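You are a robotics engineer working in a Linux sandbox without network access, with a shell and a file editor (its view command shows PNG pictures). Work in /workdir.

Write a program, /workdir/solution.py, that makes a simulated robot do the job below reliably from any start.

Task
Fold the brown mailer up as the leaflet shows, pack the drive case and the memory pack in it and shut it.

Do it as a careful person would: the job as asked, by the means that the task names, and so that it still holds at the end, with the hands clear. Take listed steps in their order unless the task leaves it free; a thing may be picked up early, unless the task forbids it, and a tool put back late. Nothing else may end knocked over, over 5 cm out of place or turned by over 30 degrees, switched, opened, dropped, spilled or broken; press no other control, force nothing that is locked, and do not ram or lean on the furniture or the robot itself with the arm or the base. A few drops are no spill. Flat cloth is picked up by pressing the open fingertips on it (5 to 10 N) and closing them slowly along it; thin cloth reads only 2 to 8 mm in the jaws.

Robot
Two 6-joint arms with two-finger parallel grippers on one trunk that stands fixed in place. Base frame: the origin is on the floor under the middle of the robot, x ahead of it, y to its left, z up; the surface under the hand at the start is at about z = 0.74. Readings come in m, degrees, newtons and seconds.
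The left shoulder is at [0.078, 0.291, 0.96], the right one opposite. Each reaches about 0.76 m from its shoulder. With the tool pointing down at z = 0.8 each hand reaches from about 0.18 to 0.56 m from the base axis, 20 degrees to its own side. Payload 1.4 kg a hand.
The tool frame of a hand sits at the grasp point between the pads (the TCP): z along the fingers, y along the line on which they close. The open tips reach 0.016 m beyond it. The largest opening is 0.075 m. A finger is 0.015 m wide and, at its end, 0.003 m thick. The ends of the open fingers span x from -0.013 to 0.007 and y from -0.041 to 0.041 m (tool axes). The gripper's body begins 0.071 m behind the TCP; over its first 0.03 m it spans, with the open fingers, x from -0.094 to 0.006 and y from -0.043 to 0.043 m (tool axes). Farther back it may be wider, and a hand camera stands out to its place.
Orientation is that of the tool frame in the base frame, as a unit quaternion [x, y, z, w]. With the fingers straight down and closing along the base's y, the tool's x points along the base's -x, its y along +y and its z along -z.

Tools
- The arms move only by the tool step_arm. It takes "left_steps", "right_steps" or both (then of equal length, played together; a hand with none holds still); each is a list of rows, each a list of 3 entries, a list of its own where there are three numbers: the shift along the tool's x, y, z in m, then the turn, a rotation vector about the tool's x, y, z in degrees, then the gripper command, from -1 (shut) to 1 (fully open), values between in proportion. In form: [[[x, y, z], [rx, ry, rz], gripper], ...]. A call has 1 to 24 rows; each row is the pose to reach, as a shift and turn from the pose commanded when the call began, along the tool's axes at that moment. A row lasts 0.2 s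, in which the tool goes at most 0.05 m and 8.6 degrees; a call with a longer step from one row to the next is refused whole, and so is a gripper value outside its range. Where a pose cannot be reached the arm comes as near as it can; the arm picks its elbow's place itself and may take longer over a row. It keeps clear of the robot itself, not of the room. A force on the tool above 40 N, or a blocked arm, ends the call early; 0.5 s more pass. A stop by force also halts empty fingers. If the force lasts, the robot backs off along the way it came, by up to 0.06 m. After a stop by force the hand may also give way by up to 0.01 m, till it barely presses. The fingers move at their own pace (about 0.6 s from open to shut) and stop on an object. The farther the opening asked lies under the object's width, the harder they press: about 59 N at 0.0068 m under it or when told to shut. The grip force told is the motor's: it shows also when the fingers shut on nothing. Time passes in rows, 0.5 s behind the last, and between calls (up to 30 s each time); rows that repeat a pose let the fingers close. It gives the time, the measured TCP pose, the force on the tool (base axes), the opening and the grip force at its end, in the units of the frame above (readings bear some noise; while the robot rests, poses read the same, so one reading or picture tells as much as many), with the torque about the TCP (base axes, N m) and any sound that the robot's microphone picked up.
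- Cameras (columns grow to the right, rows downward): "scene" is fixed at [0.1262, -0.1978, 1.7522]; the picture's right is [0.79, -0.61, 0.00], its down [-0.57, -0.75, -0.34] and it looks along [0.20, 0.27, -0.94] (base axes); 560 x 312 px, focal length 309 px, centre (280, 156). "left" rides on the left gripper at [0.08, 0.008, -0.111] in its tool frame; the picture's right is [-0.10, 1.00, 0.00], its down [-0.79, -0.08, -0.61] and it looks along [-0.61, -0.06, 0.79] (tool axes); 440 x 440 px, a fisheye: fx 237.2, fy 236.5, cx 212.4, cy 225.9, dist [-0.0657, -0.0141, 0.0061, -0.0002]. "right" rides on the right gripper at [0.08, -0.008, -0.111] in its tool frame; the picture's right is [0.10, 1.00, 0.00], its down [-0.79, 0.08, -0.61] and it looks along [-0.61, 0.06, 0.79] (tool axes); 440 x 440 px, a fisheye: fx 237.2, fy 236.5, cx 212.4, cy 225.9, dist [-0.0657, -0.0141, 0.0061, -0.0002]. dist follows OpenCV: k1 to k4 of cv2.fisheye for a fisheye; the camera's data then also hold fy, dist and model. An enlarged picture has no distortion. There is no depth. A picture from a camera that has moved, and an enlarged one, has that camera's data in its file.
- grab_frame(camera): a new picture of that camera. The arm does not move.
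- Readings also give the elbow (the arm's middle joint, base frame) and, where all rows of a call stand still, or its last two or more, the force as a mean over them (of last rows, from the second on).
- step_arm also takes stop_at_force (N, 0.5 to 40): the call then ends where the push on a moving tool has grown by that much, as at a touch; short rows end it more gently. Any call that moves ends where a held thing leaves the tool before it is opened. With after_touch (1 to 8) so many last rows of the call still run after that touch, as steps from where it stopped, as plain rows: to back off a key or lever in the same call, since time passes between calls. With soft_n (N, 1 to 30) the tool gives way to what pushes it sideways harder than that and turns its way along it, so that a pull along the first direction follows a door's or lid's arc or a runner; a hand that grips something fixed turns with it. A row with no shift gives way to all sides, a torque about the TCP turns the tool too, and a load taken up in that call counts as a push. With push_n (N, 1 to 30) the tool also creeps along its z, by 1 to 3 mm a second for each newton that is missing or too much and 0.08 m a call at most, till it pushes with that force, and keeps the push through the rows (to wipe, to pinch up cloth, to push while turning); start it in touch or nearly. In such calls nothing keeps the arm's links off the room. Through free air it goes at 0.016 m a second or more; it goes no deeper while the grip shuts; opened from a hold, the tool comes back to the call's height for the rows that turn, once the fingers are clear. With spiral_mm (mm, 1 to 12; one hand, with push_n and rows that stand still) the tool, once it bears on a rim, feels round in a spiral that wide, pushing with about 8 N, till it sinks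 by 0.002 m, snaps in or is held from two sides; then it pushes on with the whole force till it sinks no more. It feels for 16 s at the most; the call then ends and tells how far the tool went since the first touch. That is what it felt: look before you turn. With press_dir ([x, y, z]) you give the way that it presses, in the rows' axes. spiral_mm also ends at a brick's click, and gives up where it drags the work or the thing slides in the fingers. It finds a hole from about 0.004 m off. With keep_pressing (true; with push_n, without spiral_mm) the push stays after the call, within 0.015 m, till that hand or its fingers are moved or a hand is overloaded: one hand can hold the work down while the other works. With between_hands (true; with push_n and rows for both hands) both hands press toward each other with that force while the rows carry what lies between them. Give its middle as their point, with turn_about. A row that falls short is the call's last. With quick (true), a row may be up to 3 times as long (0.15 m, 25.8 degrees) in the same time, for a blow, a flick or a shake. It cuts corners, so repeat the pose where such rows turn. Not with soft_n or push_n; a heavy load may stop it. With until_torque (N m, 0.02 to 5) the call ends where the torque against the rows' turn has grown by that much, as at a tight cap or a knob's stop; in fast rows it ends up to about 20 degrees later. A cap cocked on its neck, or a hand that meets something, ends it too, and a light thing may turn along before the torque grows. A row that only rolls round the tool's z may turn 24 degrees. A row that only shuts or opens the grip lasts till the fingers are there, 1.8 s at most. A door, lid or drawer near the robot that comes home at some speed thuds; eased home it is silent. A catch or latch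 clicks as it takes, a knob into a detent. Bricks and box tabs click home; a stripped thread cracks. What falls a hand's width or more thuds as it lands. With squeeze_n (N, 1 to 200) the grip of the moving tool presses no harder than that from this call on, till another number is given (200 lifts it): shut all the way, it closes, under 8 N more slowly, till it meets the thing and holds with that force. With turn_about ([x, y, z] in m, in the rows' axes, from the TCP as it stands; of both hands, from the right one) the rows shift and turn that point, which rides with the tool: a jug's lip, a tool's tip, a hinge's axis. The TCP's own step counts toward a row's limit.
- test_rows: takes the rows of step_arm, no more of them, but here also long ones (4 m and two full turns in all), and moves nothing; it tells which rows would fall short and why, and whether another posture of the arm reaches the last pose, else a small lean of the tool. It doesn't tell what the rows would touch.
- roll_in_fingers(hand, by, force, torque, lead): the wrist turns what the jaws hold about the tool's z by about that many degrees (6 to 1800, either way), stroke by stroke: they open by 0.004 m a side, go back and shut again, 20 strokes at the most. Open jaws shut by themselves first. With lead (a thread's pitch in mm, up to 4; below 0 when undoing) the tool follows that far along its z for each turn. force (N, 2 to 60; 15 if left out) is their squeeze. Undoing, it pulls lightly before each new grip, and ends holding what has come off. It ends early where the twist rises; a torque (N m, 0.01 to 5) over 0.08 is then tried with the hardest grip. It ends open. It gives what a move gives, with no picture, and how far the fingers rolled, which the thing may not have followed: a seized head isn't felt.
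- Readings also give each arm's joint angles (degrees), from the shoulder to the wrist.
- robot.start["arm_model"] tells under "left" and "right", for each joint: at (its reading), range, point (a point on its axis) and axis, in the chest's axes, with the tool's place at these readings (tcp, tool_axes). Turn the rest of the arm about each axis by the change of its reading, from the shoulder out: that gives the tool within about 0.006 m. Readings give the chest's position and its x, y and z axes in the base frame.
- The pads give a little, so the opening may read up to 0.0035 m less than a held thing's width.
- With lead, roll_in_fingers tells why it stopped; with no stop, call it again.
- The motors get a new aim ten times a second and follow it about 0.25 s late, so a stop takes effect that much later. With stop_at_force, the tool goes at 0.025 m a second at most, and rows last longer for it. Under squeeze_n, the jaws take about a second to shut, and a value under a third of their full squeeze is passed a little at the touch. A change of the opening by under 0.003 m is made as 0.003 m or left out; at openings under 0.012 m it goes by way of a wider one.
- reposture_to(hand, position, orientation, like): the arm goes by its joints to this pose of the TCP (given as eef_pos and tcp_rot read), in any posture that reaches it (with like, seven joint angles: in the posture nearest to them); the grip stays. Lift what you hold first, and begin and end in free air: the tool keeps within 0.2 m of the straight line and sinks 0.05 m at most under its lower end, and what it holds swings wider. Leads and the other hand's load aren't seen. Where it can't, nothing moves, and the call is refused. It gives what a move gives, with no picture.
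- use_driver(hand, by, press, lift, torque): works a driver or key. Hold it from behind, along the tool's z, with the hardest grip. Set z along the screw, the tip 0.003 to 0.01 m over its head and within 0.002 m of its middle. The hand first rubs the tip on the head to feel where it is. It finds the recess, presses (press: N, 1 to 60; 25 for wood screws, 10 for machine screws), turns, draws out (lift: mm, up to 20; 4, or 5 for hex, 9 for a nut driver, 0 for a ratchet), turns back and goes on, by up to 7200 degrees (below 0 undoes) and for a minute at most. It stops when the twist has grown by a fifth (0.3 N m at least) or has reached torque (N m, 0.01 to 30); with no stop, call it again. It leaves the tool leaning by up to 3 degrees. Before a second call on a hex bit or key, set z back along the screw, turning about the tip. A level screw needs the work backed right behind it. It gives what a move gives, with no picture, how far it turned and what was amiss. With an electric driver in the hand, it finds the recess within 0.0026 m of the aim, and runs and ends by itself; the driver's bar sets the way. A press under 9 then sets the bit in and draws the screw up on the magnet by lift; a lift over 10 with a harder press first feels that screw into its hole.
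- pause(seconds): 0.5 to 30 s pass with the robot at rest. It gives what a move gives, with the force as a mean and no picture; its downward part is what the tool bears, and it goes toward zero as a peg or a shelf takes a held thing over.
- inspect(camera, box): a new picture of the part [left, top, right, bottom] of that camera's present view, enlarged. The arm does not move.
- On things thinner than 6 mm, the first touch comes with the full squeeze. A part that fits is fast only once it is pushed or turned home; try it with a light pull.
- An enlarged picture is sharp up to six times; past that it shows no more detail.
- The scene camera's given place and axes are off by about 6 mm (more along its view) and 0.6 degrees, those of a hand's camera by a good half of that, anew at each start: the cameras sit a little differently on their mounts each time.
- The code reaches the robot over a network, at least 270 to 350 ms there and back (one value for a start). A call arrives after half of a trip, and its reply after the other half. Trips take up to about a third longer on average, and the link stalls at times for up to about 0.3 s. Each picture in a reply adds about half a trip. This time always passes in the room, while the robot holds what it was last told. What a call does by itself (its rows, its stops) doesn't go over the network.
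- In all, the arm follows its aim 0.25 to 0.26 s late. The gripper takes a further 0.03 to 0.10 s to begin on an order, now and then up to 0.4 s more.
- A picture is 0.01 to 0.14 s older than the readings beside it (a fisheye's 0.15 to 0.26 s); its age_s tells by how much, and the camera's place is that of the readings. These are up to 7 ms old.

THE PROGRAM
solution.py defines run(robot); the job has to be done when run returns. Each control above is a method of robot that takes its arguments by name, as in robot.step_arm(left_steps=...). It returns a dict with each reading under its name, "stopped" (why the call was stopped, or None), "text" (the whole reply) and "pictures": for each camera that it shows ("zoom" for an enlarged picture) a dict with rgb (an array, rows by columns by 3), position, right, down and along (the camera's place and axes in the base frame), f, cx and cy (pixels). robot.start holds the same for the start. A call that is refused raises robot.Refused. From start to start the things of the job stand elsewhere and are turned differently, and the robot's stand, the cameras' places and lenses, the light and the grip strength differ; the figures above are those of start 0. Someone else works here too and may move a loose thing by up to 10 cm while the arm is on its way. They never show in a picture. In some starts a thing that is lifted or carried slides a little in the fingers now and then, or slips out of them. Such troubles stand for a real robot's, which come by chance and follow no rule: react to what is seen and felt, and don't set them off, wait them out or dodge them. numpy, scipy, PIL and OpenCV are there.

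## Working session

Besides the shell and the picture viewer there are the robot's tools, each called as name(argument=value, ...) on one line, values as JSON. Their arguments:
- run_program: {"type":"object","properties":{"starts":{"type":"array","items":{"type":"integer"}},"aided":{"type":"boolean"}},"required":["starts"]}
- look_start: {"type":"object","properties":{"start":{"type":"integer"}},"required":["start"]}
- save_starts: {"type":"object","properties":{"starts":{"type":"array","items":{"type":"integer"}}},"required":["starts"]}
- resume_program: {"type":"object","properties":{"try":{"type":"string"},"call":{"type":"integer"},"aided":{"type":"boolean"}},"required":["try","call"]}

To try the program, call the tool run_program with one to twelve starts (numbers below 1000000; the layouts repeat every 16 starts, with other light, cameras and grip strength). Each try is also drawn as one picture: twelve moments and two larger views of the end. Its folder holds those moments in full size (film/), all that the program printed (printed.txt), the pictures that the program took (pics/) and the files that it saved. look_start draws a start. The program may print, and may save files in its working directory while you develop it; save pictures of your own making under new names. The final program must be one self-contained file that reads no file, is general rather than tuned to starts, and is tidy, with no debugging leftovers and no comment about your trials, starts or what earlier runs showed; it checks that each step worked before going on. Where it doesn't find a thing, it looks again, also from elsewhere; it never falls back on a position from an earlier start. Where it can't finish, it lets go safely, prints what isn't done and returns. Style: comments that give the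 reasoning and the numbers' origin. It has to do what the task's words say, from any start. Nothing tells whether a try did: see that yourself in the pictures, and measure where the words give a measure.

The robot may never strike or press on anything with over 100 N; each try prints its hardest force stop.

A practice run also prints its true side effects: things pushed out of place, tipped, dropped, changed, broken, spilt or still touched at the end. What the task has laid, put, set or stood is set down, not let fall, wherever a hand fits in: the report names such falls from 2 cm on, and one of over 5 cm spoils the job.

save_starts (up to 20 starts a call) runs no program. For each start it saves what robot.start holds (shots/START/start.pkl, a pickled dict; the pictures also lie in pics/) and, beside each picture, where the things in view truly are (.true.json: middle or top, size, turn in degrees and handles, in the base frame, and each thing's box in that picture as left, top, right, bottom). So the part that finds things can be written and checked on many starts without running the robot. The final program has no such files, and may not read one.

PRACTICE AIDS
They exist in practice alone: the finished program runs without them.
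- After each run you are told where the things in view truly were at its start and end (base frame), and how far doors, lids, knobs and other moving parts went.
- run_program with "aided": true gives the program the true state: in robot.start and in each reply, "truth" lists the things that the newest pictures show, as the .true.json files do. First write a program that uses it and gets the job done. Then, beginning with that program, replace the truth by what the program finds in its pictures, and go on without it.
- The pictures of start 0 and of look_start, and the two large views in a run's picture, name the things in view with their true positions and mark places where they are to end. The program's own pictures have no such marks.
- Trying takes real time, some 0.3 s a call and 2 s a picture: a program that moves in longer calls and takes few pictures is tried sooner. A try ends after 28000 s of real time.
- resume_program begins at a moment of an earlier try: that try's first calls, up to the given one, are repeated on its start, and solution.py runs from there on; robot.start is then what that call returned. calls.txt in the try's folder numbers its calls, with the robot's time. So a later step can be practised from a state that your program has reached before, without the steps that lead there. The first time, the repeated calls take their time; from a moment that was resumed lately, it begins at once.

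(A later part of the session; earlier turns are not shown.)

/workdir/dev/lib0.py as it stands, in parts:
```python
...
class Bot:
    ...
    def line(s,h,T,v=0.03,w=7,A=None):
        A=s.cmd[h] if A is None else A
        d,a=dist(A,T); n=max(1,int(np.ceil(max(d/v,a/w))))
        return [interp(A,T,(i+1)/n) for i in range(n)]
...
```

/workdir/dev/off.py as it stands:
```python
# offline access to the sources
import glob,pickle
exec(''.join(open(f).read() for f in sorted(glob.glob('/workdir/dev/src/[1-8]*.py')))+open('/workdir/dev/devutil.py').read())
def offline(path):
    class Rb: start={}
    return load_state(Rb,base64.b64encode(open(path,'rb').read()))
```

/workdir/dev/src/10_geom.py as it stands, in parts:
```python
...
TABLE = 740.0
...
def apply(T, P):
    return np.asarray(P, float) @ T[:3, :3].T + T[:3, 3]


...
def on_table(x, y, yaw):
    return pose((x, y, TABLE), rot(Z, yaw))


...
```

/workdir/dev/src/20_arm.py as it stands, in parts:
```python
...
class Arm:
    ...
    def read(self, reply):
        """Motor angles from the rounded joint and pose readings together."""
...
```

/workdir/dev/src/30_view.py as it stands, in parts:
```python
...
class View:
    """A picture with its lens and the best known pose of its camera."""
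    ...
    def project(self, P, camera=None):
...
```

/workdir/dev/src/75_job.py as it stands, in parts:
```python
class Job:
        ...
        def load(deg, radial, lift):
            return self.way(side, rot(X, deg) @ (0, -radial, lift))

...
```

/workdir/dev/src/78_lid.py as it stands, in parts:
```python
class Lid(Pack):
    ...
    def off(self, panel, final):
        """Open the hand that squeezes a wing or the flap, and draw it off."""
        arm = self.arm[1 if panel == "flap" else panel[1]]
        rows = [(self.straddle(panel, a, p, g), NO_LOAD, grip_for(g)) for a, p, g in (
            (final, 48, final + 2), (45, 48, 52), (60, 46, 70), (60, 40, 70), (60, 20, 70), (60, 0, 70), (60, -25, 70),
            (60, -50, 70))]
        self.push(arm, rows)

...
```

```bash
cd /workdir/dev; cat src/77_pack.py src/78_lid.py devutil.py e40.py e39.py
```

```text
class Item:
    """A thing to pack: its size, and its place as x, y and the direction of its long side."""

    def __init__(self, name, size, side):
        self.name, self.size, self.side, self.place = name, np.array(size, float), side, None

    def points(self):
        a, b, c = self.size
        return apply(on_table(*self.place), grid((-a / 2, a / 2), (-b / 2, b / 2), (0, c), step=16))


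class Pack(Job):

    def pick(self, item, lean):
        """Take the item across its middle. Returns the hand's pose in the item's frame."""
        rig, arm, s = self.rig, self.arm[item.side], item.side
        # Of the two ways round, take the one that keeps the camera away from the mailer.
        item.place[2] = wrap(item.place[2] + 15 * s, 180) - 15 * s
        grasp = hand(5 * Z, 0, lean)
        T = on_table(*item.place) @ grasp
        over = shifted(T, 45 * Z)
        rig.move({arm: self.reach(s, over, OPEN) + [over] + stroke(over, T, 10)})
        rig.settle(arm)
        for _ in range(4):
            before = arm.opening
            rig.move({arm: [(T, NO_LOAD, SHUT)] * 5}, squeeze_n=14)
            print(item.name, arm.opening, rig.reply[arm.name + "_grip_force"])
            if before - arm.opening < 0.5:
                break
        return grasp

    def put(self, item, grasp, place):
        """Carry the item low to the mailer's side, over the wall and down to `place` on its floor."""
        rig, arm, box, s = self.rig, self.arm[item.side], self.box, item.side
        u, v, yaw, roll = place

        def at(*spot):
            return box.frame @ pose(spot, rot(-Y, roll) @ rot(Z, yaw)) @ grasp

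        held = apply(inv(arm.goal), item.points())
        rig.move({arm: stroke(arm.goal, shifted(arm.goal, 18 * Z), 9)})
        path = free_way(rig, arm, at(-20, 190 * s, 18), box.points(), held)
        for spot, speed in (((-20, 185 * s, 80), 24), ((u - 10, v - 10 * s, 80), 24), ((u, v - 10 * s, 70), 10),
                            ((u, v - 10 * s, 32), 14), ((u, v, 28), 6)):
            path += stroke(path[-1], at(*spot), speed)
        rig.move({arm: path}); rig.settle(arm); note(rig,box,arm,'over')
        T = at(u, v, THICK + item.size[1] / 2 * roll * DEG)
        rig.move({arm: stroke(arm.goal, T, 5) + [(T, -1.5 * Z)] * 2}); note(rig,box,arm,'down')
        loose = grip_for(item.size[1] + 7)
        rig.move({arm: [(T, NO_LOAD, loose)] * 4 + stroke(T, shifted(T, 24 * Z), 8)}, squeeze_n=200)

    def pack(self, memory, drive):
        rig, box, right = self.rig, self.box, self.rig.right
        self.go(1, box.hand(1, (0, 260, 110), -60, 20, -90))
        self.put(memory, self.pick(memory, 32), (0, -30, 0, 0))

        def finger(v, z):
            return box.hand(-1, (0, v, z), 0, 32)

        rig.move({right: [(finger(-4, 34), NO_LOAD, SHUT)] * 4 + stroke(finger(-4, 34), finger(-4, 10), 8)
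                  + stroke(finger(-4, 10), finger(30, 10), 5)})
        rig.settle(right); note(rig,box,right,'pushed')
        rig.move({right: [finger(20, 10)] + stroke(finger(20, 10), shifted(finger(20, 90), self.way(1, (-25, 0, 0))), 20)})
        self.go(-1, box.hand(-1, (0, 260, 110), -60, 20, -90))
        self.put(drive, self.pick(drive, 5), (8, 25, -90, 10))
        rig.move({rig.left: stroke(rig.left.goal, rig.left.goal @ pose(-60 * Z), 20)})


class Lid(Pack):
    UPRIGHT = Mailer((0, 0, 0)).panel_poses({"back": 90}, np.eye(4))["lid"]

    def on_lid(self, T, deg=None):
        """Carry a pose given for the upright lid along to where the lid leans."""
        lid = self.box.panel_poses(None if deg is None else {"lid": deg})["lid"]
        return lid @ inv(self.box.frame @ self.UPRIGHT) @ T

    def pinch_lid(self, side):
        """Take the upright lid by one wing, with the fingertips reaching past the wing's crease."""
        rig, arm = self.rig, self.arm[side]
        T = self.on_lid(self.box.hand(side, (54, 66, 98), -90, 70, -90))
        before, arm.grip = shifted(T, self.way(side, (0, 85, 20))), grip_for(44)
        rig.move({arm: self.reach(side, before) + stroke(before, T, 15) + [(T, NO_LOAD, SHUT)] * 6})

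    def straddle(self, panel, ahead, past, opening):
        """An open hand at a wing or the flap; its near pad ends `ahead` of the lid, `past` the crease."""
        side, at, lean = (1, (54 - ahead, 18, 167 - past), 36) if panel == "flap" else \
            (panel[1], (54 - ahead, 82 - past, 106), np.interp(past, (-20, 35), (62, 80)))
        roll = np.interp(past, (-35, 0), (14, 0)) if panel == "flap" else 0
        return self.on_lid(self.box.hand(side, at, -90, lean, -90, (0, -opening / 2, TIP), roll))

    def crack_at(self, panel, deg, final, clear=0.0):
        """Pose, way to push and grip; from 125 degrees on, the hand goes straight in, 1 mm a degree."""
        arc = min(deg, 125)
        (out, ahead), (back, behind) = polar(41, arc), polar(1, arc - 90)
        off = clear + np.interp(deg, (0, 90, 125), (6, 3, 1.4))
        past, ahead = deg - arc - out - off * back, ahead + off * behind
        ahead = np.interp(deg, (125, 150), (ahead, final - 1.4))
        opening = np.interp(deg, (100, 125, 150), (56, 42, final))
        T = self.straddle(panel, ahead, past, opening)
        way = self.straddle(panel, ahead - behind * (deg < 125), past + back, opening) - T
        return T, unit(way[:3, 3]), grip_for(opening)

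    def crack(self, panel, final, force, most, last=150):
        side = 1 if panel == "flap" else panel[1]
        rig, arm = self.rig, self.arm[side]
        first, _, arm.grip = self.crack_at(panel, 0, final, 16)
        before = first @ pose(-25 * Z)
        rig.move({arm: self.reach(side, before) + stroke(before, first, 15)
                  + [first, self.crack_at(panel, 0, final, 6)[0]]})
        return self.bend(arm, lambda a: self.crack_at(panel, a, final), 0, last, force, most)

    def off(self, panel, final):
        """Open the hand that squeezes a wing or the flap, and draw it off."""
        arm = self.arm[1 if panel == "flap" else panel[1]]
        rows = [(self.straddle(panel, a, p, g), NO_LOAD, grip_for(g)) for a, p, g in (
            (final, 48, final + 2), (45, 48, 52), (60, 46, 70), (60, 40, 70), (60, 20, 70), (60, 0, 70), (60, -25, 70),
            (60, -50, 70))]
        self.push(arm, rows)

    def tuck_hand(self, deg, depth, opening, roll):
        """The left hand's far pad on the lid, `depth` from the flap's crease, rolled forward by `roll`."""
        lid = self.box.panel_poses({"lid": deg})["lid"]
        at = apply(lid, (219.5 - depth, 18, 0))
        T = self.box.hand(1, (0, 0, 0), -90, 36, -90)
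        R = rot(self.way(1, -Y), roll) @ T[:3, :3]
        return pose(at - R @ (0, opening / 2, TIP), R), lid[:3, 2], grip_for(opening)

    def wing_finger(self, deg, clear=0.0, lid=None):
        """The right hand's shut fingers on the outside of the right wing."""
        changes = {("wing", -1): deg, "lid": self.box.fold["lid"] if lid is None else lid}
        P = self.box.panel_poses(changes, np.eye(4))["wing", -1]
        at = apply(P, (180, -121, -clear - np.interp(deg, (0, 90), (7, 2)))) * (1, -1, 1)
        return self.box.hand(-1, at, -90, 65, -90), self.box.frame[:3, :3] @ P[:3, 2], SHUT

    def roof_hand(self, lid, flap, opening, roll, above=0.0):
        """The left fingertips astride the roof of lid and flap; the near one is 36 mm down the flap."""
        at = apply(self.box.panel_poses({"lid": lid, "flap": flap})["flap"], (219.5 + 42, 15, 0))
        R = rot(self.way(1, -Y), roll) @ self.box.hand(1, (0, 0, 0), -90, 36, -90)[:3, :3]
        return pose(at + above * Z - R @ (0, -opening / 2, TIP), R)

    def steer(self, arm, legs, most):
        """Go through lists of (pose, force, grip); between them, add the force that was missing."""
        extra = np.zeros(3)
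        for leg in legs:
            self.rig.move({arm: [(T, force + extra, grip) for T, force, grip in leg]})
            lag = apply(arm.goal, TIP * Z) - apply(arm.loaded_pose(), TIP * Z)
            extra = np.clip(extra + 0.2 * lag, -most, most)
            note(self.rig,self.box,arm,f'{lag} {extra}')

    def flap_pinch(self, lid, flap, lean=45):
        """The left hand on the faces of the flap."""
        flat = Mailer(self.box.place).panel_poses({"back": 90})["flap"]
        T = self.box.hand(1, (54, 25, 167 + 15), -90, lean, -90)
        return self.box.panel_poses({"lid": lid, "flap": flap})["flap"] @ inv(flat) @ T

    def hold_ridge(self, side, force):
        """Press on a side wall's outer edge, which finds its way between the slightly open tips."""
        rig, arm = self.rig, self.arm[side]
        T = self.box.hand(side, (20, 95, 58.5), 0, 45, -90, (0, 4, TIP))
        before = T @ pose(-30 * Z)
        rig.move({arm: self.reach(side, before, grip_for(8)) + stroke(before, T @ pose(-10 * Z), 7)})
        rig.settle(arm)
        rig.move({arm: stroke(arm.goal, T, 4) + [(T, self.way(side, (0, -1, -f))) for f in steps(0, force, 3)]})
# ---- development helpers
import pickle, base64
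np.set_printoptions(precision=1,suppress=True,linewidth=200)
def tname(k):
    if isinstance(k,tuple): return 'brown mailer '+('left ' if k[1]>0 else 'right ')+{'outer':'outer wall','top':'wall top','inner':'inner wall','wing':'lid wing'}.get(k[0],k[0])
    return 'brown mailer '+{'front':'front wall','back':'back wall','flap':'tuck flap'}.get(k,k)
def short(k): return (k[0].replace('front ear','fe').replace('back ear','be')+('L' if k[1]>0 else 'R')) if isinstance(k,tuple) else k
def truth_of(r): return {t['name']:t for t in r.get('truth',[])}
def tstr(r,all=False):
    T=truth_of(r); m=T.get('brown mailer')
    s=f"[{m['centre'][0]*1000:.0f} {m['centre'][1]*1000:.0f} {m['centre'][2]*1000:.0f} y{m['yaw']+90:.0f} t{m['tilt']}] " if m else ''
    new=[k for k in PANELS if tname(k) in T and (all or abs(T[tname(k)]['now']-SEEN.get(k,0))>0.9)]
    SEEN.update({k:T[tname(k)]['now'] for k in new})
    return s+' '.join(f"{short(k)}={SEEN[k]:.0f}" for k in new)
SEEN={}
def true_place(r):
    T=truth_of(r); m=T['brown mailer']; return np.array([m['centre'][0]*1000,m['centre'][1]*1000,m['yaw']+90.])
def save_state(rig,name,**kw):
    pickle.dump(dict(arms=[a.__dict__ for a in rig.arms],**kw),open(name+'.pkl','wb'))
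def load_state(robot,blob):
    d=pickle.loads(base64.b64decode(blob)); rig=Rig.__new__(Rig); rig.robot=robot; rig.reply=robot.start; rig.arms=[]
    for x in d['arms']:
        a=Arm.__new__(Arm); a.__dict__.update(x); rig.arms.append(a)
    rig.left,rig.right=rig.arms
    return rig,d
def true_frame(r):
    T=truth_of(r); m=T.get('brown mailer')
    if not m: return None
    A=[(0,0)];B=[m['centre'][:2]]
    for k,p in (('front',(-54,0)),('back',(54,0)),(('outer',1),(0,93)),(('outer',-1),(0,-93))):
        if tname(k) in T: A.append(p);B.append(T[tname(k)]['pivot'][:2])
    A=np.array(A,float);B=np.array(B)*1000; a=A-A.mean(0);b=B-B.mean(0); y0=(m['yaw']+90)*DEG
    yaw=np.degrees(np.arctan2((a[:,0]*b[:,1]-a[:,1]*b[:,0]).sum()+8000*np.sin(y0),(a*b).sum()+8000*np.cos(y0)))
    return on_table(*(B.mean(0)-rot(Z,yaw)[:2,:2]@A.mean(0)),yaw)
def from_truth(box,r):
    F=true_frame(r)
    if F is not None:
        if not hasattr(box,'G'): box.G=box.frame@inv(F)
        F=box.G@F; box.place=np.r_[F[:2,3],np.degrees(np.arctan2(F[1,0],F[0,0]))]
    T=truth_of(r)
    for k in box.fold:
        if tname(k) in T: box.fold[k]=T[tname(k)]['now']
def peek(rig,box,label='',cam='scene'):
    r=rig.robot.grab_frame(camera=cam); was=box.place.copy(); from_truth(box,r); print(label,box.place,'err',was-box.place,tstr(r))
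def note(rig,box,arm,label,pt=(0,0,TIP)):
    print('  ',label,apply(inv(box.frame),apply(arm.true_pose(),pt)),box.frame[:3,:3].T@arm.force,tstr(rig.reply))
def boxed(d):
    b=Mailer.__new__(Mailer); b.__dict__.update(d['box']); return b
def resync(rig,arm):
    rig.take(rig.robot.start); arm.sent,arm.aim,arm.goal=arm.q.copy(),arm.q.copy(),arm.true_pose(); arm.grip=grip_for(arm.opening)
def tab(r,s=1):
    T=truth_of(r)
    try: o,t,i=(T[tname((k,s))]['now'] for k in ('outer','top','inner'))
    except KeyError: return None
    return o,t,i,np.array([93,1.4])+polar(61.2,o)+polar(6.8,o+t)+polar(61.8,o+t+i)
def true_item(box,r,name):
    t=truth_of(r).get(name)
    if not t: return None
    F=box.G@on_table(t['centre'][0]*1000,t['centre'][1]*1000,t['yaw']); return np.r_[F[:2,3],np.degrees(np.arctan2(F[1,0],F[0,0]))]
def in_box(box,r):
    for n in ('memory pack','drive case'):
        p=true_item(box,r,n)
        if p is not None: print(n,apply(inv(box.frame),np.r_[p[:2],truth_of(r)[n]['centre'][2]*1000]),round(p[2]-box.place[2]))
K=np.array([(16,52,64,0,0,0),(19,68,64,-4,2,0),(23,90,62,-8,3.6,1.2),(25,108,58,-10,4.6,2.2),(27,117,51,-10,5,1.8),(34,117,48.5,0,4.6,0),(45,117,47,13,3.4,0),(56,117,47,20,3,0),(66,115,48,26,3,0)])
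def row(J,k,ab=0):
    a,fl,g,roll,F,H=[np.interp(k,np.arange(len(K)),c) for c in K.T]
    return J.roof_hand(a,fl,g,roll,ab),0.7*J.way(1,(H,0,-F)),grip_for(g)
def packing(rig,box,J,robot):
    J.let_go(1,70); J.took(-1)
    J.carry(-1,(420,0,0)); J.let_go(-1,70); J.holder=None; peek(rig,box,'free')
    mem,drv=Item('memory pack',(84,44,17),-1),Item('drive case',(104,38,16),1)
    for it,p in ((mem,(384,-375,-52)),(drv,(408,301,-161))):
        F=box.G@on_table(*p); it.place=np.r_[F[:2,3],np.degrees(np.arctan2(F[1,0],F[0,0]))]
    J.pack(mem,drv); peek(rig,box,'packed'); in_box(box,robot.grab_frame(camera='left'))
    save_state(rig,'s7',box=box.__dict__)
def wings(rig,box,J):
    L,R=rig.arms
    J.go(1,box.hand(1,(0,200,110),-60,40,-90))
    J.pinch_lid(-1); peek(rig,box,f'lid {R.opening}'); J.took(-1); J.press(-1,5)
    J.crack(('wing',1),32,3,8); print(L.opening)
    J.push(L,[(L.goal,NO_LOAD,L.grip)]*2); J.dwell(6); note(rig,box,L,f'dwelt {L.opening}')
    J.off(('wing',1),32); peek(rig,box,'wing')
    J.crack('flap',32,6,10,110); J.dwell(4); note(rig,box,L,'dwelt')
    J.push(L,[(T,f*w,g) for (T,w,g),f in ((J.crack_at('flap',a,32),np.interp(a,(70,100),(0,2))) for a in steps(110,45,9))]); peek(rig,box,'flap')
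    T=J.flap_pinch(0,44); before=T@pose(-70*Z)
    rig.move({L:J.reach(1,before,grip_for(50))+[before]+stroke(before,T,15)+[(T,NO_LOAD,SHUT)]*6}); peek(rig,box,f'pinched {L.opening}')
    if not 1<L.opening<4 or box.fold['wing',1]<80: return
    T=R.goal; rig.move({R:[T,T]+[(T,NO_LOAD,grip_for(20))]*3+stroke(T,shifted(T,J.way(-1,(0,90,20))),20)}); peek(rig,box,'R off')
    J.took(1); J.press(1,7)
    J.crack(('wing',-1),32,3,8); print(R.opening)
    J.push(R,[(R.goal,NO_LOAD,R.grip)]*2); J.dwell(6); note(rig,box,R,f'dwelt {R.opening}')
    J.off(('wing',-1),32); peek(rig,box,'wing')
    save_state(rig,'s9',box=box.__dict__)
    return True
def leaning(rig,box,J):
    L,R=rig.arms
    def lean(a,f):
        P=box.panel_poses({'lid':a})['lid']
        return J.flap_pinch(a,np.interp(a,(20,38),(46,35))), f*P[:3,2]-min(7,f/np.tan(max(a,1)*DEG))*P[:3,0],SHUT
    E=(0,12,22,30,38,38)
    J.steer(L,[[lean(a,min(2.4,0.5+a/6)) for a in steps(p,q,3)] for p,q in zip(E,E[1:])],3); J.dwell(6); note(rig,box,L,'dwelt')
    T=lean(22,0)[0]
    rig.move({L:[lean(a,(a-22)/8) for a in steps(38,22,3)]+[(T,NO_LOAD,grip_for(g)) for g in (12,24,36,36)]+stroke(T,T@pose(-55*Z),15)}); J.holder=None; peek(rig,box,'off')
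    save_state(rig,'s10',box=box.__dict__)
def roofing(rig,box,J):
    L,R=rig.arms
    first=row(J,0,30)
    rig.move({L:J.reach(1,first[0],first[2])+[first]+[row(J,0,h) for h in steps(30,0,7)]}); note(rig,box,L,'on')
    E=range(9)
    J.steer(L,[[row(J,a) for a in np.linspace(p,q,5)[1:]] for p,q in zip(E,E[1:])],3)
    peek(rig,box,'in')
    save_state(rig,'s11',box=box.__dict__)
    if box.fold['lid']<60 or box.fold['flap']<95: return
    def trow(*r):
        T,w,g=J.tuck_hand(*r); return T,-3.5*Z,g
    rig.move({L:[trow(67,38,48,r) for r in steps(26,0,6)]+[trow(68,38,g,-(g-48)/3) for g in steps(48,68,4)]}); note(rig,box,L,'rolled')
    J.bend(L,lambda a:J.tuck_hand(a,38,68,-7),68,92,4,10,10)
    rig.move({L:[(L.goal,-8*Z)]}); J.dwell(8); note(rig,box,L,'dwelt')
    rig.move({L:[(L.goal,-3*Z),L.goal]+stroke(L.goal,shifted(L.goal,70*Z),8)}); peek(rig,box,'free')
    J.dwell(20); peek(rig,box,'later')
def run(robot):
    rig,d=load_state(robot,STATE); L,R=rig.arms; box=boxed(d); J=Lid(rig,box); rig.take(robot.start)
    J.let_go(1,70); J.took(-1)
    J.carry(-1,(420,0,0)); J.let_go(-1,70); J.holder=None; peek(rig,box,'free')
    if not wings(rig,box,J): return
    J.hold_ridge(-1,18); note(rig,box,R,'ridge',(0,-4,TIP))
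    save_state(rig,'s9b',box=box.__dict__)
    leaning(rig,box,J)
    roofing(rig,box,J)
K=np.array([(16,52,64,0,0,0),(19,68,64,-4,2,0),(23,90,62,-8,3.6,1.2),(25,108,58,-10,4.6,2.2),(27,117,51,-10,5,1.8),(34,117,48.5,0,4.6,0),(45,117,47,13,3.4,0),(56,117,47,20,3,0),(66,115,48,26,3,0)])
def row(J,k,ab=0):
    a,fl,g,roll,F,H=[np.interp(k,np.arange(len(K)),c) for c in K.T]
    return J.roof_hand(a,fl,g,roll,ab),J.way(1,(H,0,-F)),grip_for(g)
def packing(rig,box,J,robot):
    J.let_go(1,70); J.took(-1)
    J.carry(-1,(420,0,0)); J.let_go(-1,70); J.holder=None; peek(rig,box,'free')
    mem,drv=Item('memory pack',(84,44,17),-1),Item('drive case',(104,38,16),1)
    for it,p in ((mem,(384,-375,-52)),(drv,(408,301,-161))):
        F=box.G@on_table(*p); it.place=np.r_[F[:2,3],np.degrees(np.arctan2(F[1,0],F[0,0]))]
    J.pack(mem,drv); peek(rig,box,'packed'); in_box(box,robot.grab_frame(camera='left'))
    save_state(rig,'s7',box=box.__dict__)
def wings(rig,box,J):
    L,R=rig.arms
    J.go(1,box.hand(1,(0,200,110),-60,40,-90))
    J.pinch_lid(-1); peek(rig,box,f'lid {R.opening}'); J.took(-1); J.press(-1,5)
    J.crack(('wing',1),32,3,8); print(L.opening)
    J.push(L,[(L.goal,NO_LOAD,L.grip)]*2); J.dwell(6); note(rig,box,L,f'dwelt {L.opening}')
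    J.off(('wing',1),32); peek(rig,box,'wing')
    J.crack('flap',32,6,10,110); J.dwell(4); note(rig,box,L,'dwelt')
    J.push(L,[(T,f*w,g) for (T,w,g),f in ((J.crack_at('flap',a,32),np.interp(a,(70,100),(0,2))) for a in steps(110,45,9))]); peek(rig,box,'flap')
    T=J.flap_pinch(0,44); before=T@pose(-70*Z)
    rig.move({L:J.reach(1,before,grip_for(50))+[before]+stroke(before,T,15)+[(T,NO_LOAD,SHUT)]*6}); peek(rig,box,f'pinched {L.opening}')
    if not 1<L.opening<4 or box.fold['wing',1]<80: return
    T=R.goal; rig.move({R:[T,T]+[(T,NO_LOAD,grip_for(20))]*3+stroke(T,shifted(T,J.way(-1,(0,90,20))),20)}); peek(rig,box,'R off')
    J.took(1); J.press(1,7)
    J.crack(('wing',-1),32,3,8); print(R.opening)
    J.push(R,[(R.goal,NO_LOAD,R.grip)]*2); J.dwell(6); note(rig,box,R,f'dwelt {R.opening}')
    J.off(('wing',-1),32); peek(rig,box,'wing')
    save_state(rig,'s9',box=box.__dict__)
    return True
def leaning(rig,box,J):
    L,R=rig.arms
    def lean(a,f):
        P=box.panel_poses({'lid':a})['lid']
        return J.flap_pinch(a,np.interp(a,(20,38),(46,35))), f*P[:3,2]-min(7,f/np.tan(max(a,1)*DEG))*P[:3,0],SHUT
    E=(0,12,22,30,38,38)
    J.steer(L,[[lean(a,min(2.4,0.5+a/6)) for a in steps(p,q,3)] for p,q in zip(E,E[1:])],3); J.dwell(6); note(rig,box,L,'dwelt')
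    T=lean(22,0)[0]
    rig.move({L:[lean(a,(a-22)/8) for a in steps(38,22,3)]+[(T,NO_LOAD,grip_for(g)) for g in (12,24,36,36)]+stroke(T,T@pose(-55*Z),15)}); J.holder=None; peek(rig,box,'off')
    save_state(rig,'s10',box=box.__dict__)
def roofing(rig,box,J):
    L,R=rig.arms
    first=row(J,0,30)
    rig.move({L:J.reach(1,first[0],first[2])+[first]+[row(J,0,h) for h in steps(30,0,7)]}); note(rig,box,L,'on')
    E=range(9)
    J.steer(L,[[row(J,a) for a in np.linspace(p,q,5)[1:]] for p,q in zip(E,E[1:])],1.5)
    peek(rig,box,'in')
    save_state(rig,'s11',box=box.__dict__)
    if box.fold['lid']<60 or box.fold['flap']<95: return
    def trow(*r):
        T,w,g=J.tuck_hand(*r); return T,-3.5*Z,g
    rig.move({L:[trow(67,38,48,r) for r in steps(26,0,6)]+[trow(68,38,g,-(g-48)/3) for g in steps(48,68,4)]}); note(rig,box,L,'rolled')
    J.bend(L,lambda a:J.tuck_hand(a,38,68,-7),68,92,4,10,10)
    rig.move({L:[(L.goal,-8*Z)]}); J.dwell(8); note(rig,box,L,'dwelt')
    rig.move({L:[(L.goal,-3*Z),L.goal]+stroke(L.goal,shifted(L.goal,70*Z),8)}); peek(rig,box,'free')
    J.dwell(20); peek(rig,box,'later')
def run(robot):
    rig,d=load_state(robot,STATE); L,R=rig.arms; box=boxed(d); J=Lid(rig,box); rig.take(robot.start)
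    packing(rig,box,J,robot)
    if wings(rig,box,J): leaning(rig,box,J); roofing(rig,box,J)
```

```bash
cd /workdir/dev; cat e23.py e26.py e29.py e30.py; cat build.sh last.sh pr.sh; ls ../runs | tail -5
```

```text
def roll(rig,box,J,side):
    arm=J.arm[side]
    first=J.side_hand(side,238,6,0,50); over=shifted(first,60*Z)
    rig.move({arm:rig.swing(arm,over)+stroke(over,first,15)})
    for k,P in enumerate(J.roll_path()):
        n=(24,7,3,3)[k]
        for i in range(0,len(P),n):
            rig.move({arm:[(J.side_hand(side,*p[:4]),J.way(side,(0,*p[4:])),grip_for(p[2])) for p in P[i:i+n]]})
            note(rig,box,arm,np.round(P[i:i+n][-1][:4]),(0,side*arm.opening/2,TIP))
        if k==1: J.dwell(3); peek(rig,box,'up',arm.name)
    T=J.side_hand(side,89,19,0,0)
    rig.move({arm:[(T,-4*Z,SHUT)]*5}); note(rig,box,arm,'shut'); print(arm.opening)
    rig.move({arm:[(T,NO_LOAD,grip_for(34))]*4+stroke(T,T@pose(-85*Z),20)})
    peek(rig,box,'rolled',arm.name)
def run(robot):
    rig,d=load_state(robot,STATE); L,R=rig.arms; box=boxed(d); J=Job(rig,box)
    from_truth(box,rig.reply)
    J.hold_floor(-1,(0,15),-20,20,-80,20)
    from_truth(box,rig.reply)
    J.open_side(1); peek(rig,box,'opened')
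    J.pinch_side(1)
    rise(rig,R,60)
    J.get_under_lid(); peek(rig,box,'under')
    J.crease_front(); peek(rig,box,'front creased')
    J.crease_back(); peek(rig,box,'back creased')
    rise(rig,L,70); rig.move({L:rig.swing(L,box.hand(1,(-90,140,100),-80,30,-70))})
    rise(rig,R,60)
    save_state(rig,'s1',box=box.__dict__)
    J.hold_floor(-1,(20,15),-30,30,-90,26); note(rig,box,R,'hold'); from_truth(box,rig.reply)
    J.overfold_front(148,17); rise(rig,L,70); peek(rig,box,'front')
    rise(rig,R,80); rig.move({R:rig.swing(R,box.hand(-1,(60,190,130),0,50,-90))})
    J.hold_floor(1,(0,145),0,32,-73,24); note(rig,box,L,'hold'); peek(rig,box,'held')
    J.overfold_back(148,12); peek(rig,box,'back')
    rise(rig,L,70); peek(rig,box,'free')
    save_state(rig,'s2',box=box.__dict__)
    rig.move({R:rig.swing(R,box.hand(-1,(-20,170,150),-60,30,-90))})
    J.pinch_front(-1); peek(rig,box,'pinched')
    J.carry(-1,(420,0,0)); J.press(-1,14); peek(rig,box,'moved')
    J.fold_ear('back',1,146); peek(rig,box,'back ear')
    J.nudge_lid(1); peek(rig,box,'nudged')
    J.fold_ear('front',1,134); peek(rig,box,'front ear')
    save_state(rig,'s3',box=box.__dict__)
    roll(rig,box,J,1)
    save_state(rig,'s4',box=box.__dict__)
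def roll(rig,box,J,side):
    arm=J.arm[side]
    first=J.side_hand(side,238,6,0,50); over=shifted(first,60*Z)
    rig.move({arm:rig.swing(arm,over)+stroke(over,first,15)})
    for k,P in enumerate(J.roll_path()):
        n=(24,7,3,3)[k]
        for i in range(0,len(P),n):
            rig.move({arm:[(J.side_hand(side,*p[:4]),J.way(side,(0,*p[4:])),grip_for(p[2])) for p in P[i:i+n]]})
            note(rig,box,arm,np.round(P[i:i+n][-1][:4]),(0,side*arm.opening/2,TIP))
        if k==1: J.dwell(3); peek(rig,box,'up',arm.name)
    T=J.side_hand(side,89,19,0,0)
    rig.move({arm:[(T,-4*Z,SHUT)]*5}); note(rig,box,arm,'shut'); print(arm.opening)
    rig.move({arm:[(T,NO_LOAD,grip_for(34))]*4+stroke(T,T@pose(-85*Z),20)})
    peek(rig,box,'rolled',arm.name)
def run(robot):
    rig,d=load_state(robot,STATE); L,R=rig.arms; box=boxed(d); J=Job(rig,box)
    J.hold_floor(-1,(20,15),-30,30,-90,24); note(rig,box,R,'hold'); from_truth(box,rig.reply)
    J.overfold_front(9); rise(rig,L,30); peek(rig,box,'front')
    rise(rig,R,30); J.go(-1,box.hand(-1,(60,190,130),0,50,-90))
    J.hold_floor(1,(0,145),0,32,-73,24); note(rig,box,L,'hold'); peek(rig,box,'held')
    J.overfold_back(9); peek(rig,box,'back')
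    rise(rig,L,70); peek(rig,box,'free')
    save_state(rig,'s2',box=box.__dict__)
    J.pinch_front(-1); peek(rig,box,'pinched')
    J.carry(-1,(420,0,0)); J.press(-1,14); peek(rig,box,'moved')
    J.fold_ear('back',1,146); peek(rig,box,'back ear')
    J.fold_ear('front',1,134); peek(rig,box,'front ear')
    J.nudge_lid(1); peek(rig,box,'nudged')
    save_state(rig,'s3',box=box.__dict__)
def run(robot):
    rig,d=load_state(robot,STATE); L,R=rig.arms; box=boxed(d); J=Job(rig,box)
    J.get_under_side(1); print(R.force)
    J.roll_side(1); print(R.force)
    print(J.click_tabs(1)); print(R.force)
    J.press(-1,0); J.let_go(-1,70); peek(rig,box,'left done')
    J.carry(1,(420,0,0)); J.press(1,10); peek(rig,box,'moved')
    save_state(rig,'s4',box=box.__dict__)
    J.fold_ear('back',-1,146); peek(rig,box,'back ear')
    J.fold_ear('front',-1,134); peek(rig,box,'front ear')
    flat=L.goal; high=J.tipped(np.array([0,94,0]),-12,0)@flat
    rig.move({L:[flat]+stroke(flat,high,12,3)}); peek(rig,box,'tipped'); box.place=np.array([420.,0,0])
    J.get_under_side(-1)
    rig.move({L:stroke(high,flat,12,2)}); J.press(1,12); peek(rig,box,'down')
    save_state(rig,'s5',box=box.__dict__)
    J.roll_side(-1)
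    print(J.click_tabs(-1)); peek(rig,box,'right done')
    save_state(rig,'s6',box=box.__dict__)
def run(robot):
    rig,d=load_state(robot,STATE); L,R=rig.arms; box=boxed(d); J=Job(rig,box); rig.take(robot.start)
    print(box.place); J.follow(1)
    if J.roll_side(-1):
        print(J.click_tabs(-1))
    J.follow(1); J.follow(-1); peek(rig,box,'right done')
    J.press(1,0); J.follow(1); J.follow(-1); peek(rig,box,'right done')
    save_state(rig,'s6',box=box.__dict__)
#!/bin/bash
# build.sh experiment.py [state.pkl]
cd /workdir
cat dev/src/[1-8]*.py dev/devutil.py > solution.py
if [ -n "$2" ]; then echo "STATE='$(base64 -w0 $2)'" >> solution.py; fi
cat $1 >> solution.py
python3 -m py_compile solution.py
#!/bin/bash
# last.sh cols scale [n last pictures] [run dir]: montage of the program's pictures
cd /workdir; d=${4:-$(ls -dt runs/*/ | head -1)}
python3 dev/mont.py pics/m.png $1 $2 $(ls $d/pics/*.png | tail -${3:-8})
#!/bin/bash
# pr.sh [regex of truth items to drop] : last run's print, shortened
d=$(ls -dt /workdir/runs/*/ | head -1)
sed -E "s/ (${1:-xx})[LR]?=-?[0-9]+//g" $d/printed.txt | cut -c1-190
069_start3
070_start3
071_start3
072_start3
073_start3
```

```bash
cd /workdir; cat dev/edges.py; cat dev/mont.py; ls shots/0 shots/0/pics; cat runs/073_start3/calls.txt | tail -3 | cut -c1-200; ls runs/073_start3 runs/073_start3/pics | head -50
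```

```text
exec(open('/workdir/dev/off.py').read())
import json
ims=[]
for s in range(16):
    st=pickle.load(open(f'/workdir/shots/{s}/start.pkl','rb')); v=View(st['pictures']['scene'])
    xs=np.arange(950,50,-3.); ys=np.arange(600,-600,-3.)
    P=np.stack(np.broadcast_arrays(xs[:,None],ys[None,:],TABLE),-1).reshape(-1,3)
    uv=v.project(P).reshape(len(xs),len(ys),2).astype(np.float32)
    im=cv2.remap(v.rgb,uv[...,0]-.5,uv[...,1]-.5,cv2.INTER_LINEAR)
    for x in (200,300,400): cv2.line(im,(0,int((950-x)/3)),(400,int((950-x)/3)),(255,255,0),1)
    cv2.line(im,(200,0),(200,300),(255,255,0),1)
    cv2.putText(im,str(s),(5,20),0,.7,(255,0,0),2); ims.append(im)
cv2.imwrite('/workdir/pics/m.png',np.vstack([np.hstack(ims[i:i+4]) for i in range(0,16,4)])[...,::-1])
#!/usr/bin/env python3
"""montage: mont.py out.png cols scale file..."""
import sys, os
from PIL import Image, ImageDraw
def mont(out, cols, scale, fs):
    ims=[Image.open(f).convert('RGB') for f in fs]
    ims=[i.resize((int(i.width*scale),int(i.height*scale)),Image.LANCZOS) for i in ims]
    rows=[ims[i:i+cols] for i in range(0,len(ims),cols)]
    W=max(sum(i.width for i in r) for r in rows); H=sum(max(i.height for i in r) for r in rows)
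    M=Image.new('RGB',(W,H)); y=0; k=0
    d=ImageDraw.Draw(M)
    for r in rows:
        x=0
        for i in r:
            M.paste(i,(x,y)); d.rectangle([x,y,x+6*len(os.path.basename(fs[k]))-18,y+11],fill=(0,0,0)); d.text((x+2,y),os.path.basename(fs[k])[:-4],fill=(255,255,0)); x+=i.width; k+=1
        y+=max(i.height for i in r)
    M.save(out)
if __name__=='__main__':
    mont(sys.argv[1],int(sys.argv[2]),float(sys.argv[3]),sys.argv[4:])
shots/0:
pics
start.pkl

shots/0/pics:
000_left.json
000_left.png
000_left.true.json
000_right.json
000_right.png
000_right.true.json
000_scene.json
000_scene.png
000_scene.true.json
267 616.6 s grab_frame
268 637.7 s pause
269 638.1 s grab_frame
runs/073_start3:
calls.txt
film
film.png
pics
printed.txt
s10.pkl
s11.pkl
s9.pkl
s9b.pkl
solution.py

runs/073_start3/pics:
227_scene.json
227_scene.png
231_scene.json
231_scene.png
235_scene.json
235_scene.png
250_scene.json
250_scene.png
262_scene.json
262_scene.png
264_scene.json
264_scene.png
266_scene.json
266_scene.png
281_scene.json
281_scene.png
294_scene.json
294_scene.png
304_scene.json
304_scene.png
312_scene.json
312_scene.png
314_scene.json
314_scene.png
```

```bash
cd /workdir; python3 dev/mont.py pics/m.png 3 1 $(for i in 0 1 2 3 4 5 6 7 8 9 10 11 12 13 14; do ls shots/$i/pics/*scene.png; done)
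```

```text
(no output)
```

View /workdir/pics/m.png

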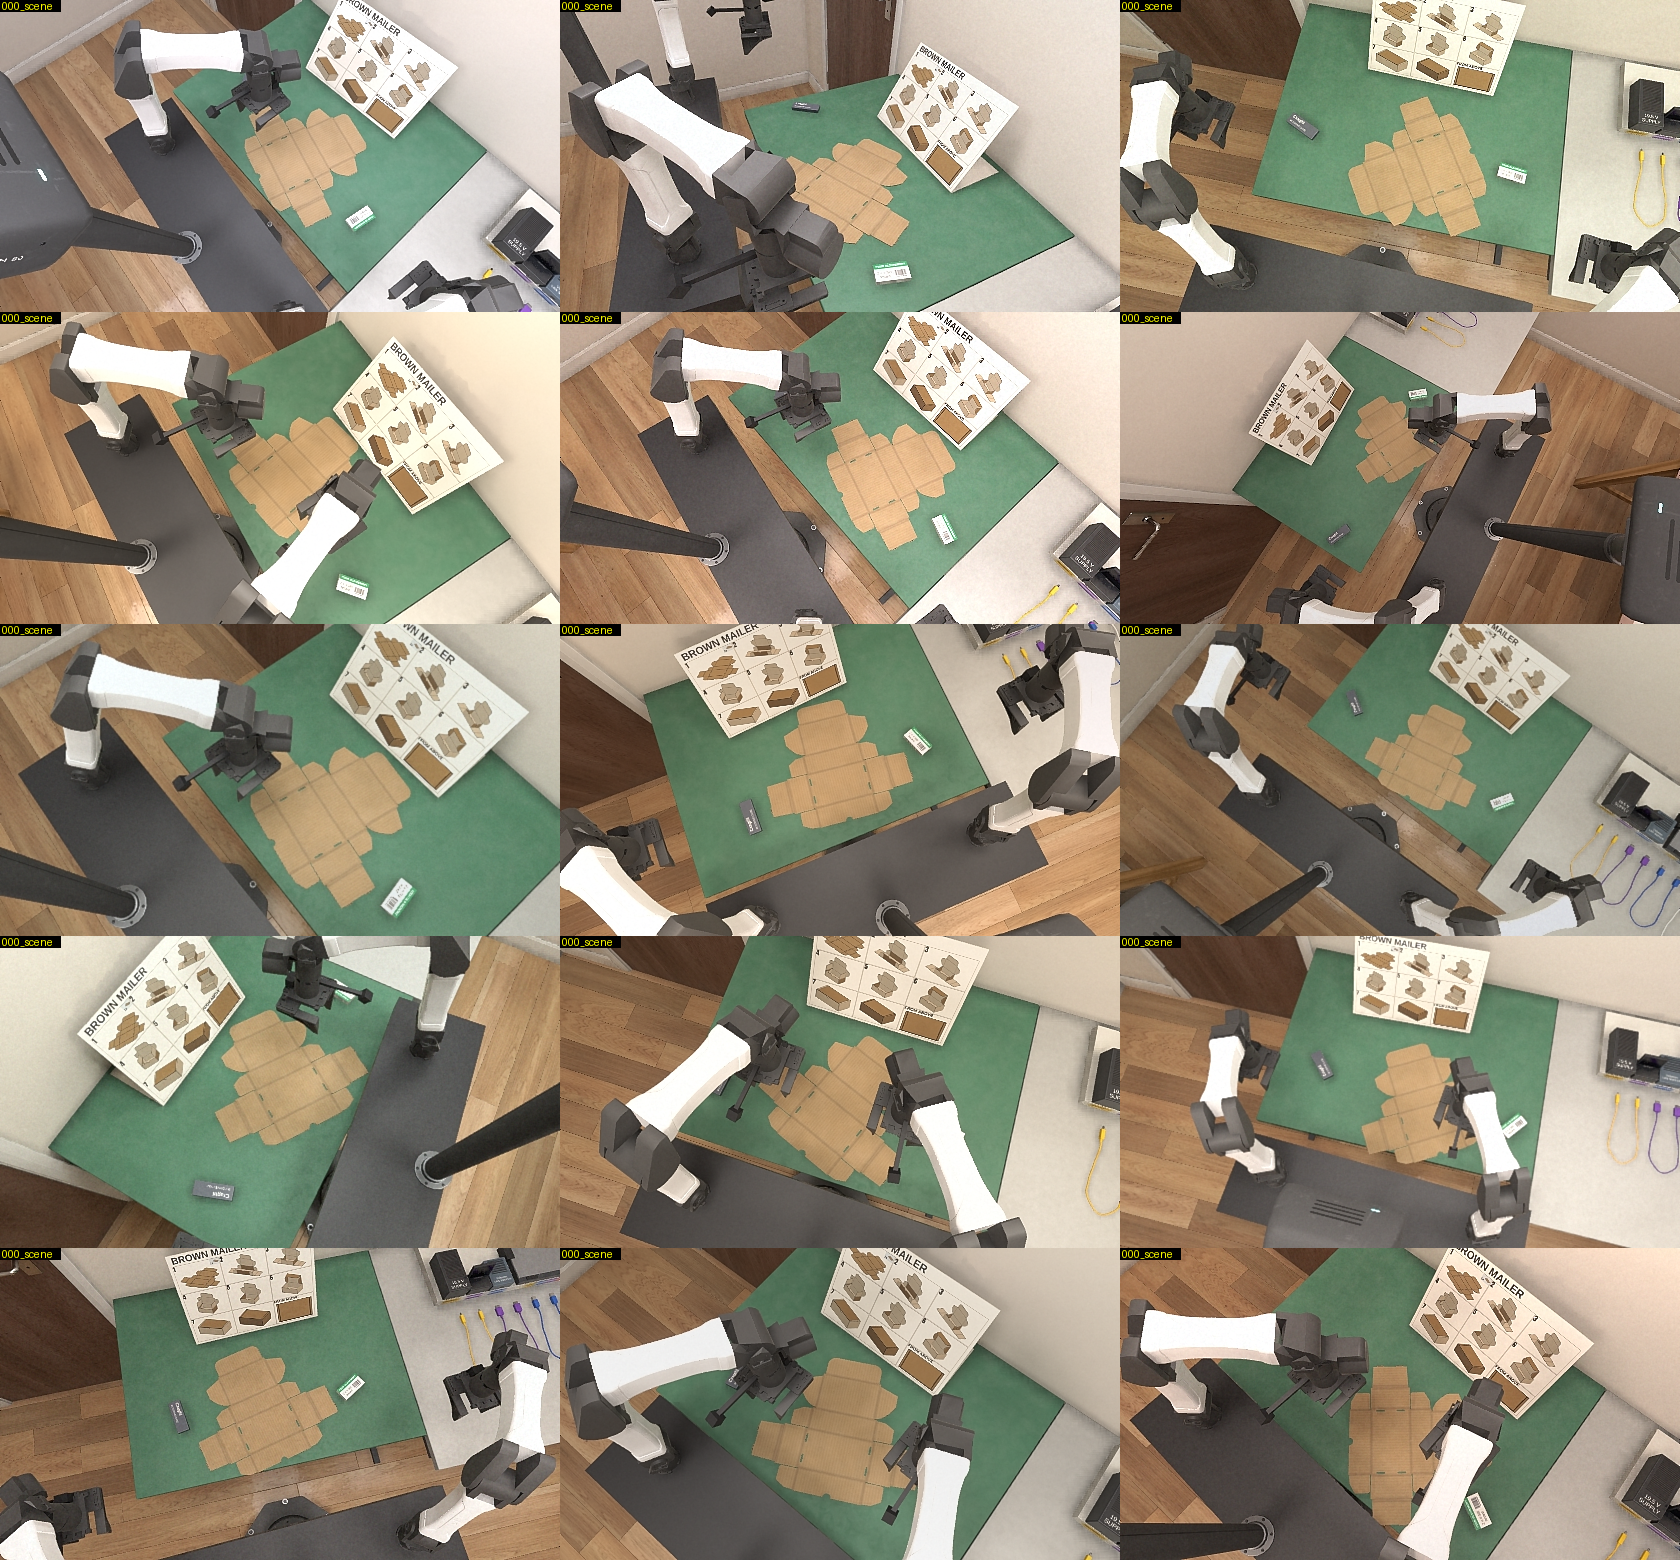

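```bash
cd /workdir; cat dev/off.py; cat > dev/edges2.py <<'E'
exec(open('/workdir/dev/off.py').read())
import json,glob
ims=[]
for s in range(16):
    st=pickle.load(open(f'/workdir/shots/{s}/start.pkl','rb')); v=View(st['pictures']['scene'])
    xs=np.arange(1000,50,-3.); ys=np.arange(650,-700,-3.)
    P=np.stack(np.broadcast_arrays(xs[:,None],ys[None,:],TABLE),-1).reshape(-1,3)
    uv=v.project(P).reshape(len(xs),len(ys),2).astype(np.float32)
    im=cv2.remap(v.rgb,uv[...,0]-.5,uv[...,1]-.5,cv2.INTER_LINEAR)
    px=lambda p:(int((650-p[1])/3),int((1000-p[0])/3))
    for x in (400,): cv2.line(im,px((x,650)),px((x,-700)),(255,255,0),1)
    for y in (-300,0,300): cv2.line(im,px((1000,y)),px((0,y)),(255,255,0),1)
    T={}
    for f in glob.glob(f'/workdir/shots/{s}/pics/*.true.json'):
        d=json.load(open(f)); d=d['things'] if isinstance(d,dict) else d
        T.update({t['name']:t for t in d})
    out=[]
    for n in ('brown mailer','drive case','memory pack','mailer leaflet'):
        if n in T:
            t=T[n]; c=np.array(t['centre'])*1000; out.append(f"{n[:5]} {c[0]:.0f},{c[1]:.0f},{t['yaw']:.0f}")
            a,b=np.array(t['size'][:2])*500
            Q=apply(on_table(c[0],c[1],t['yaw']),[(a,b,0),(-a,b,0),(-a,-b,0),(a,-b,0)])
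            cv2.polylines(im,[np.int32([px(q) for q in Q])],True,(255,0,0),1)
    print(s,' | '.join(out))
    if s==0: print(T['mailer leaflet']); print([n for n in T if 'brown' not in n])
    cv2.putText(im,str(s),(5,20),0,.7,(255,0,0),2); ims.append(im)
cv2.imwrite('/workdir/pics/m.png',np.vstack([np.hstack(ims[i:i+4]) for i in range(0,16,4)])[...,::-1])
E
python3 dev/edges2.py
```

```text
# offline access to the sources
import glob,pickle
exec(''.join(open(f).read() for f in sorted(glob.glob('/workdir/dev/src/[1-8]*.py')))+open('/workdir/dev/devutil.py').read())
def offline(path):
    class Rb: start={}
    return load_state(Rb,base64.b64encode(open(path,'rb').read()))
0 brown 354,54,-101 | drive 408,379,37 | memor 419,-237,175Traceback (most recent call last):
  File "/workdir/dev/edges2.py", line 25, in <module>
    if s==0: print(T['mailer leaflet']); print([n for n in T if 'brown' not in n])
                   ~^^^^^^^^^^^^^^^^^^
KeyError: 'mailer leaflet'
```

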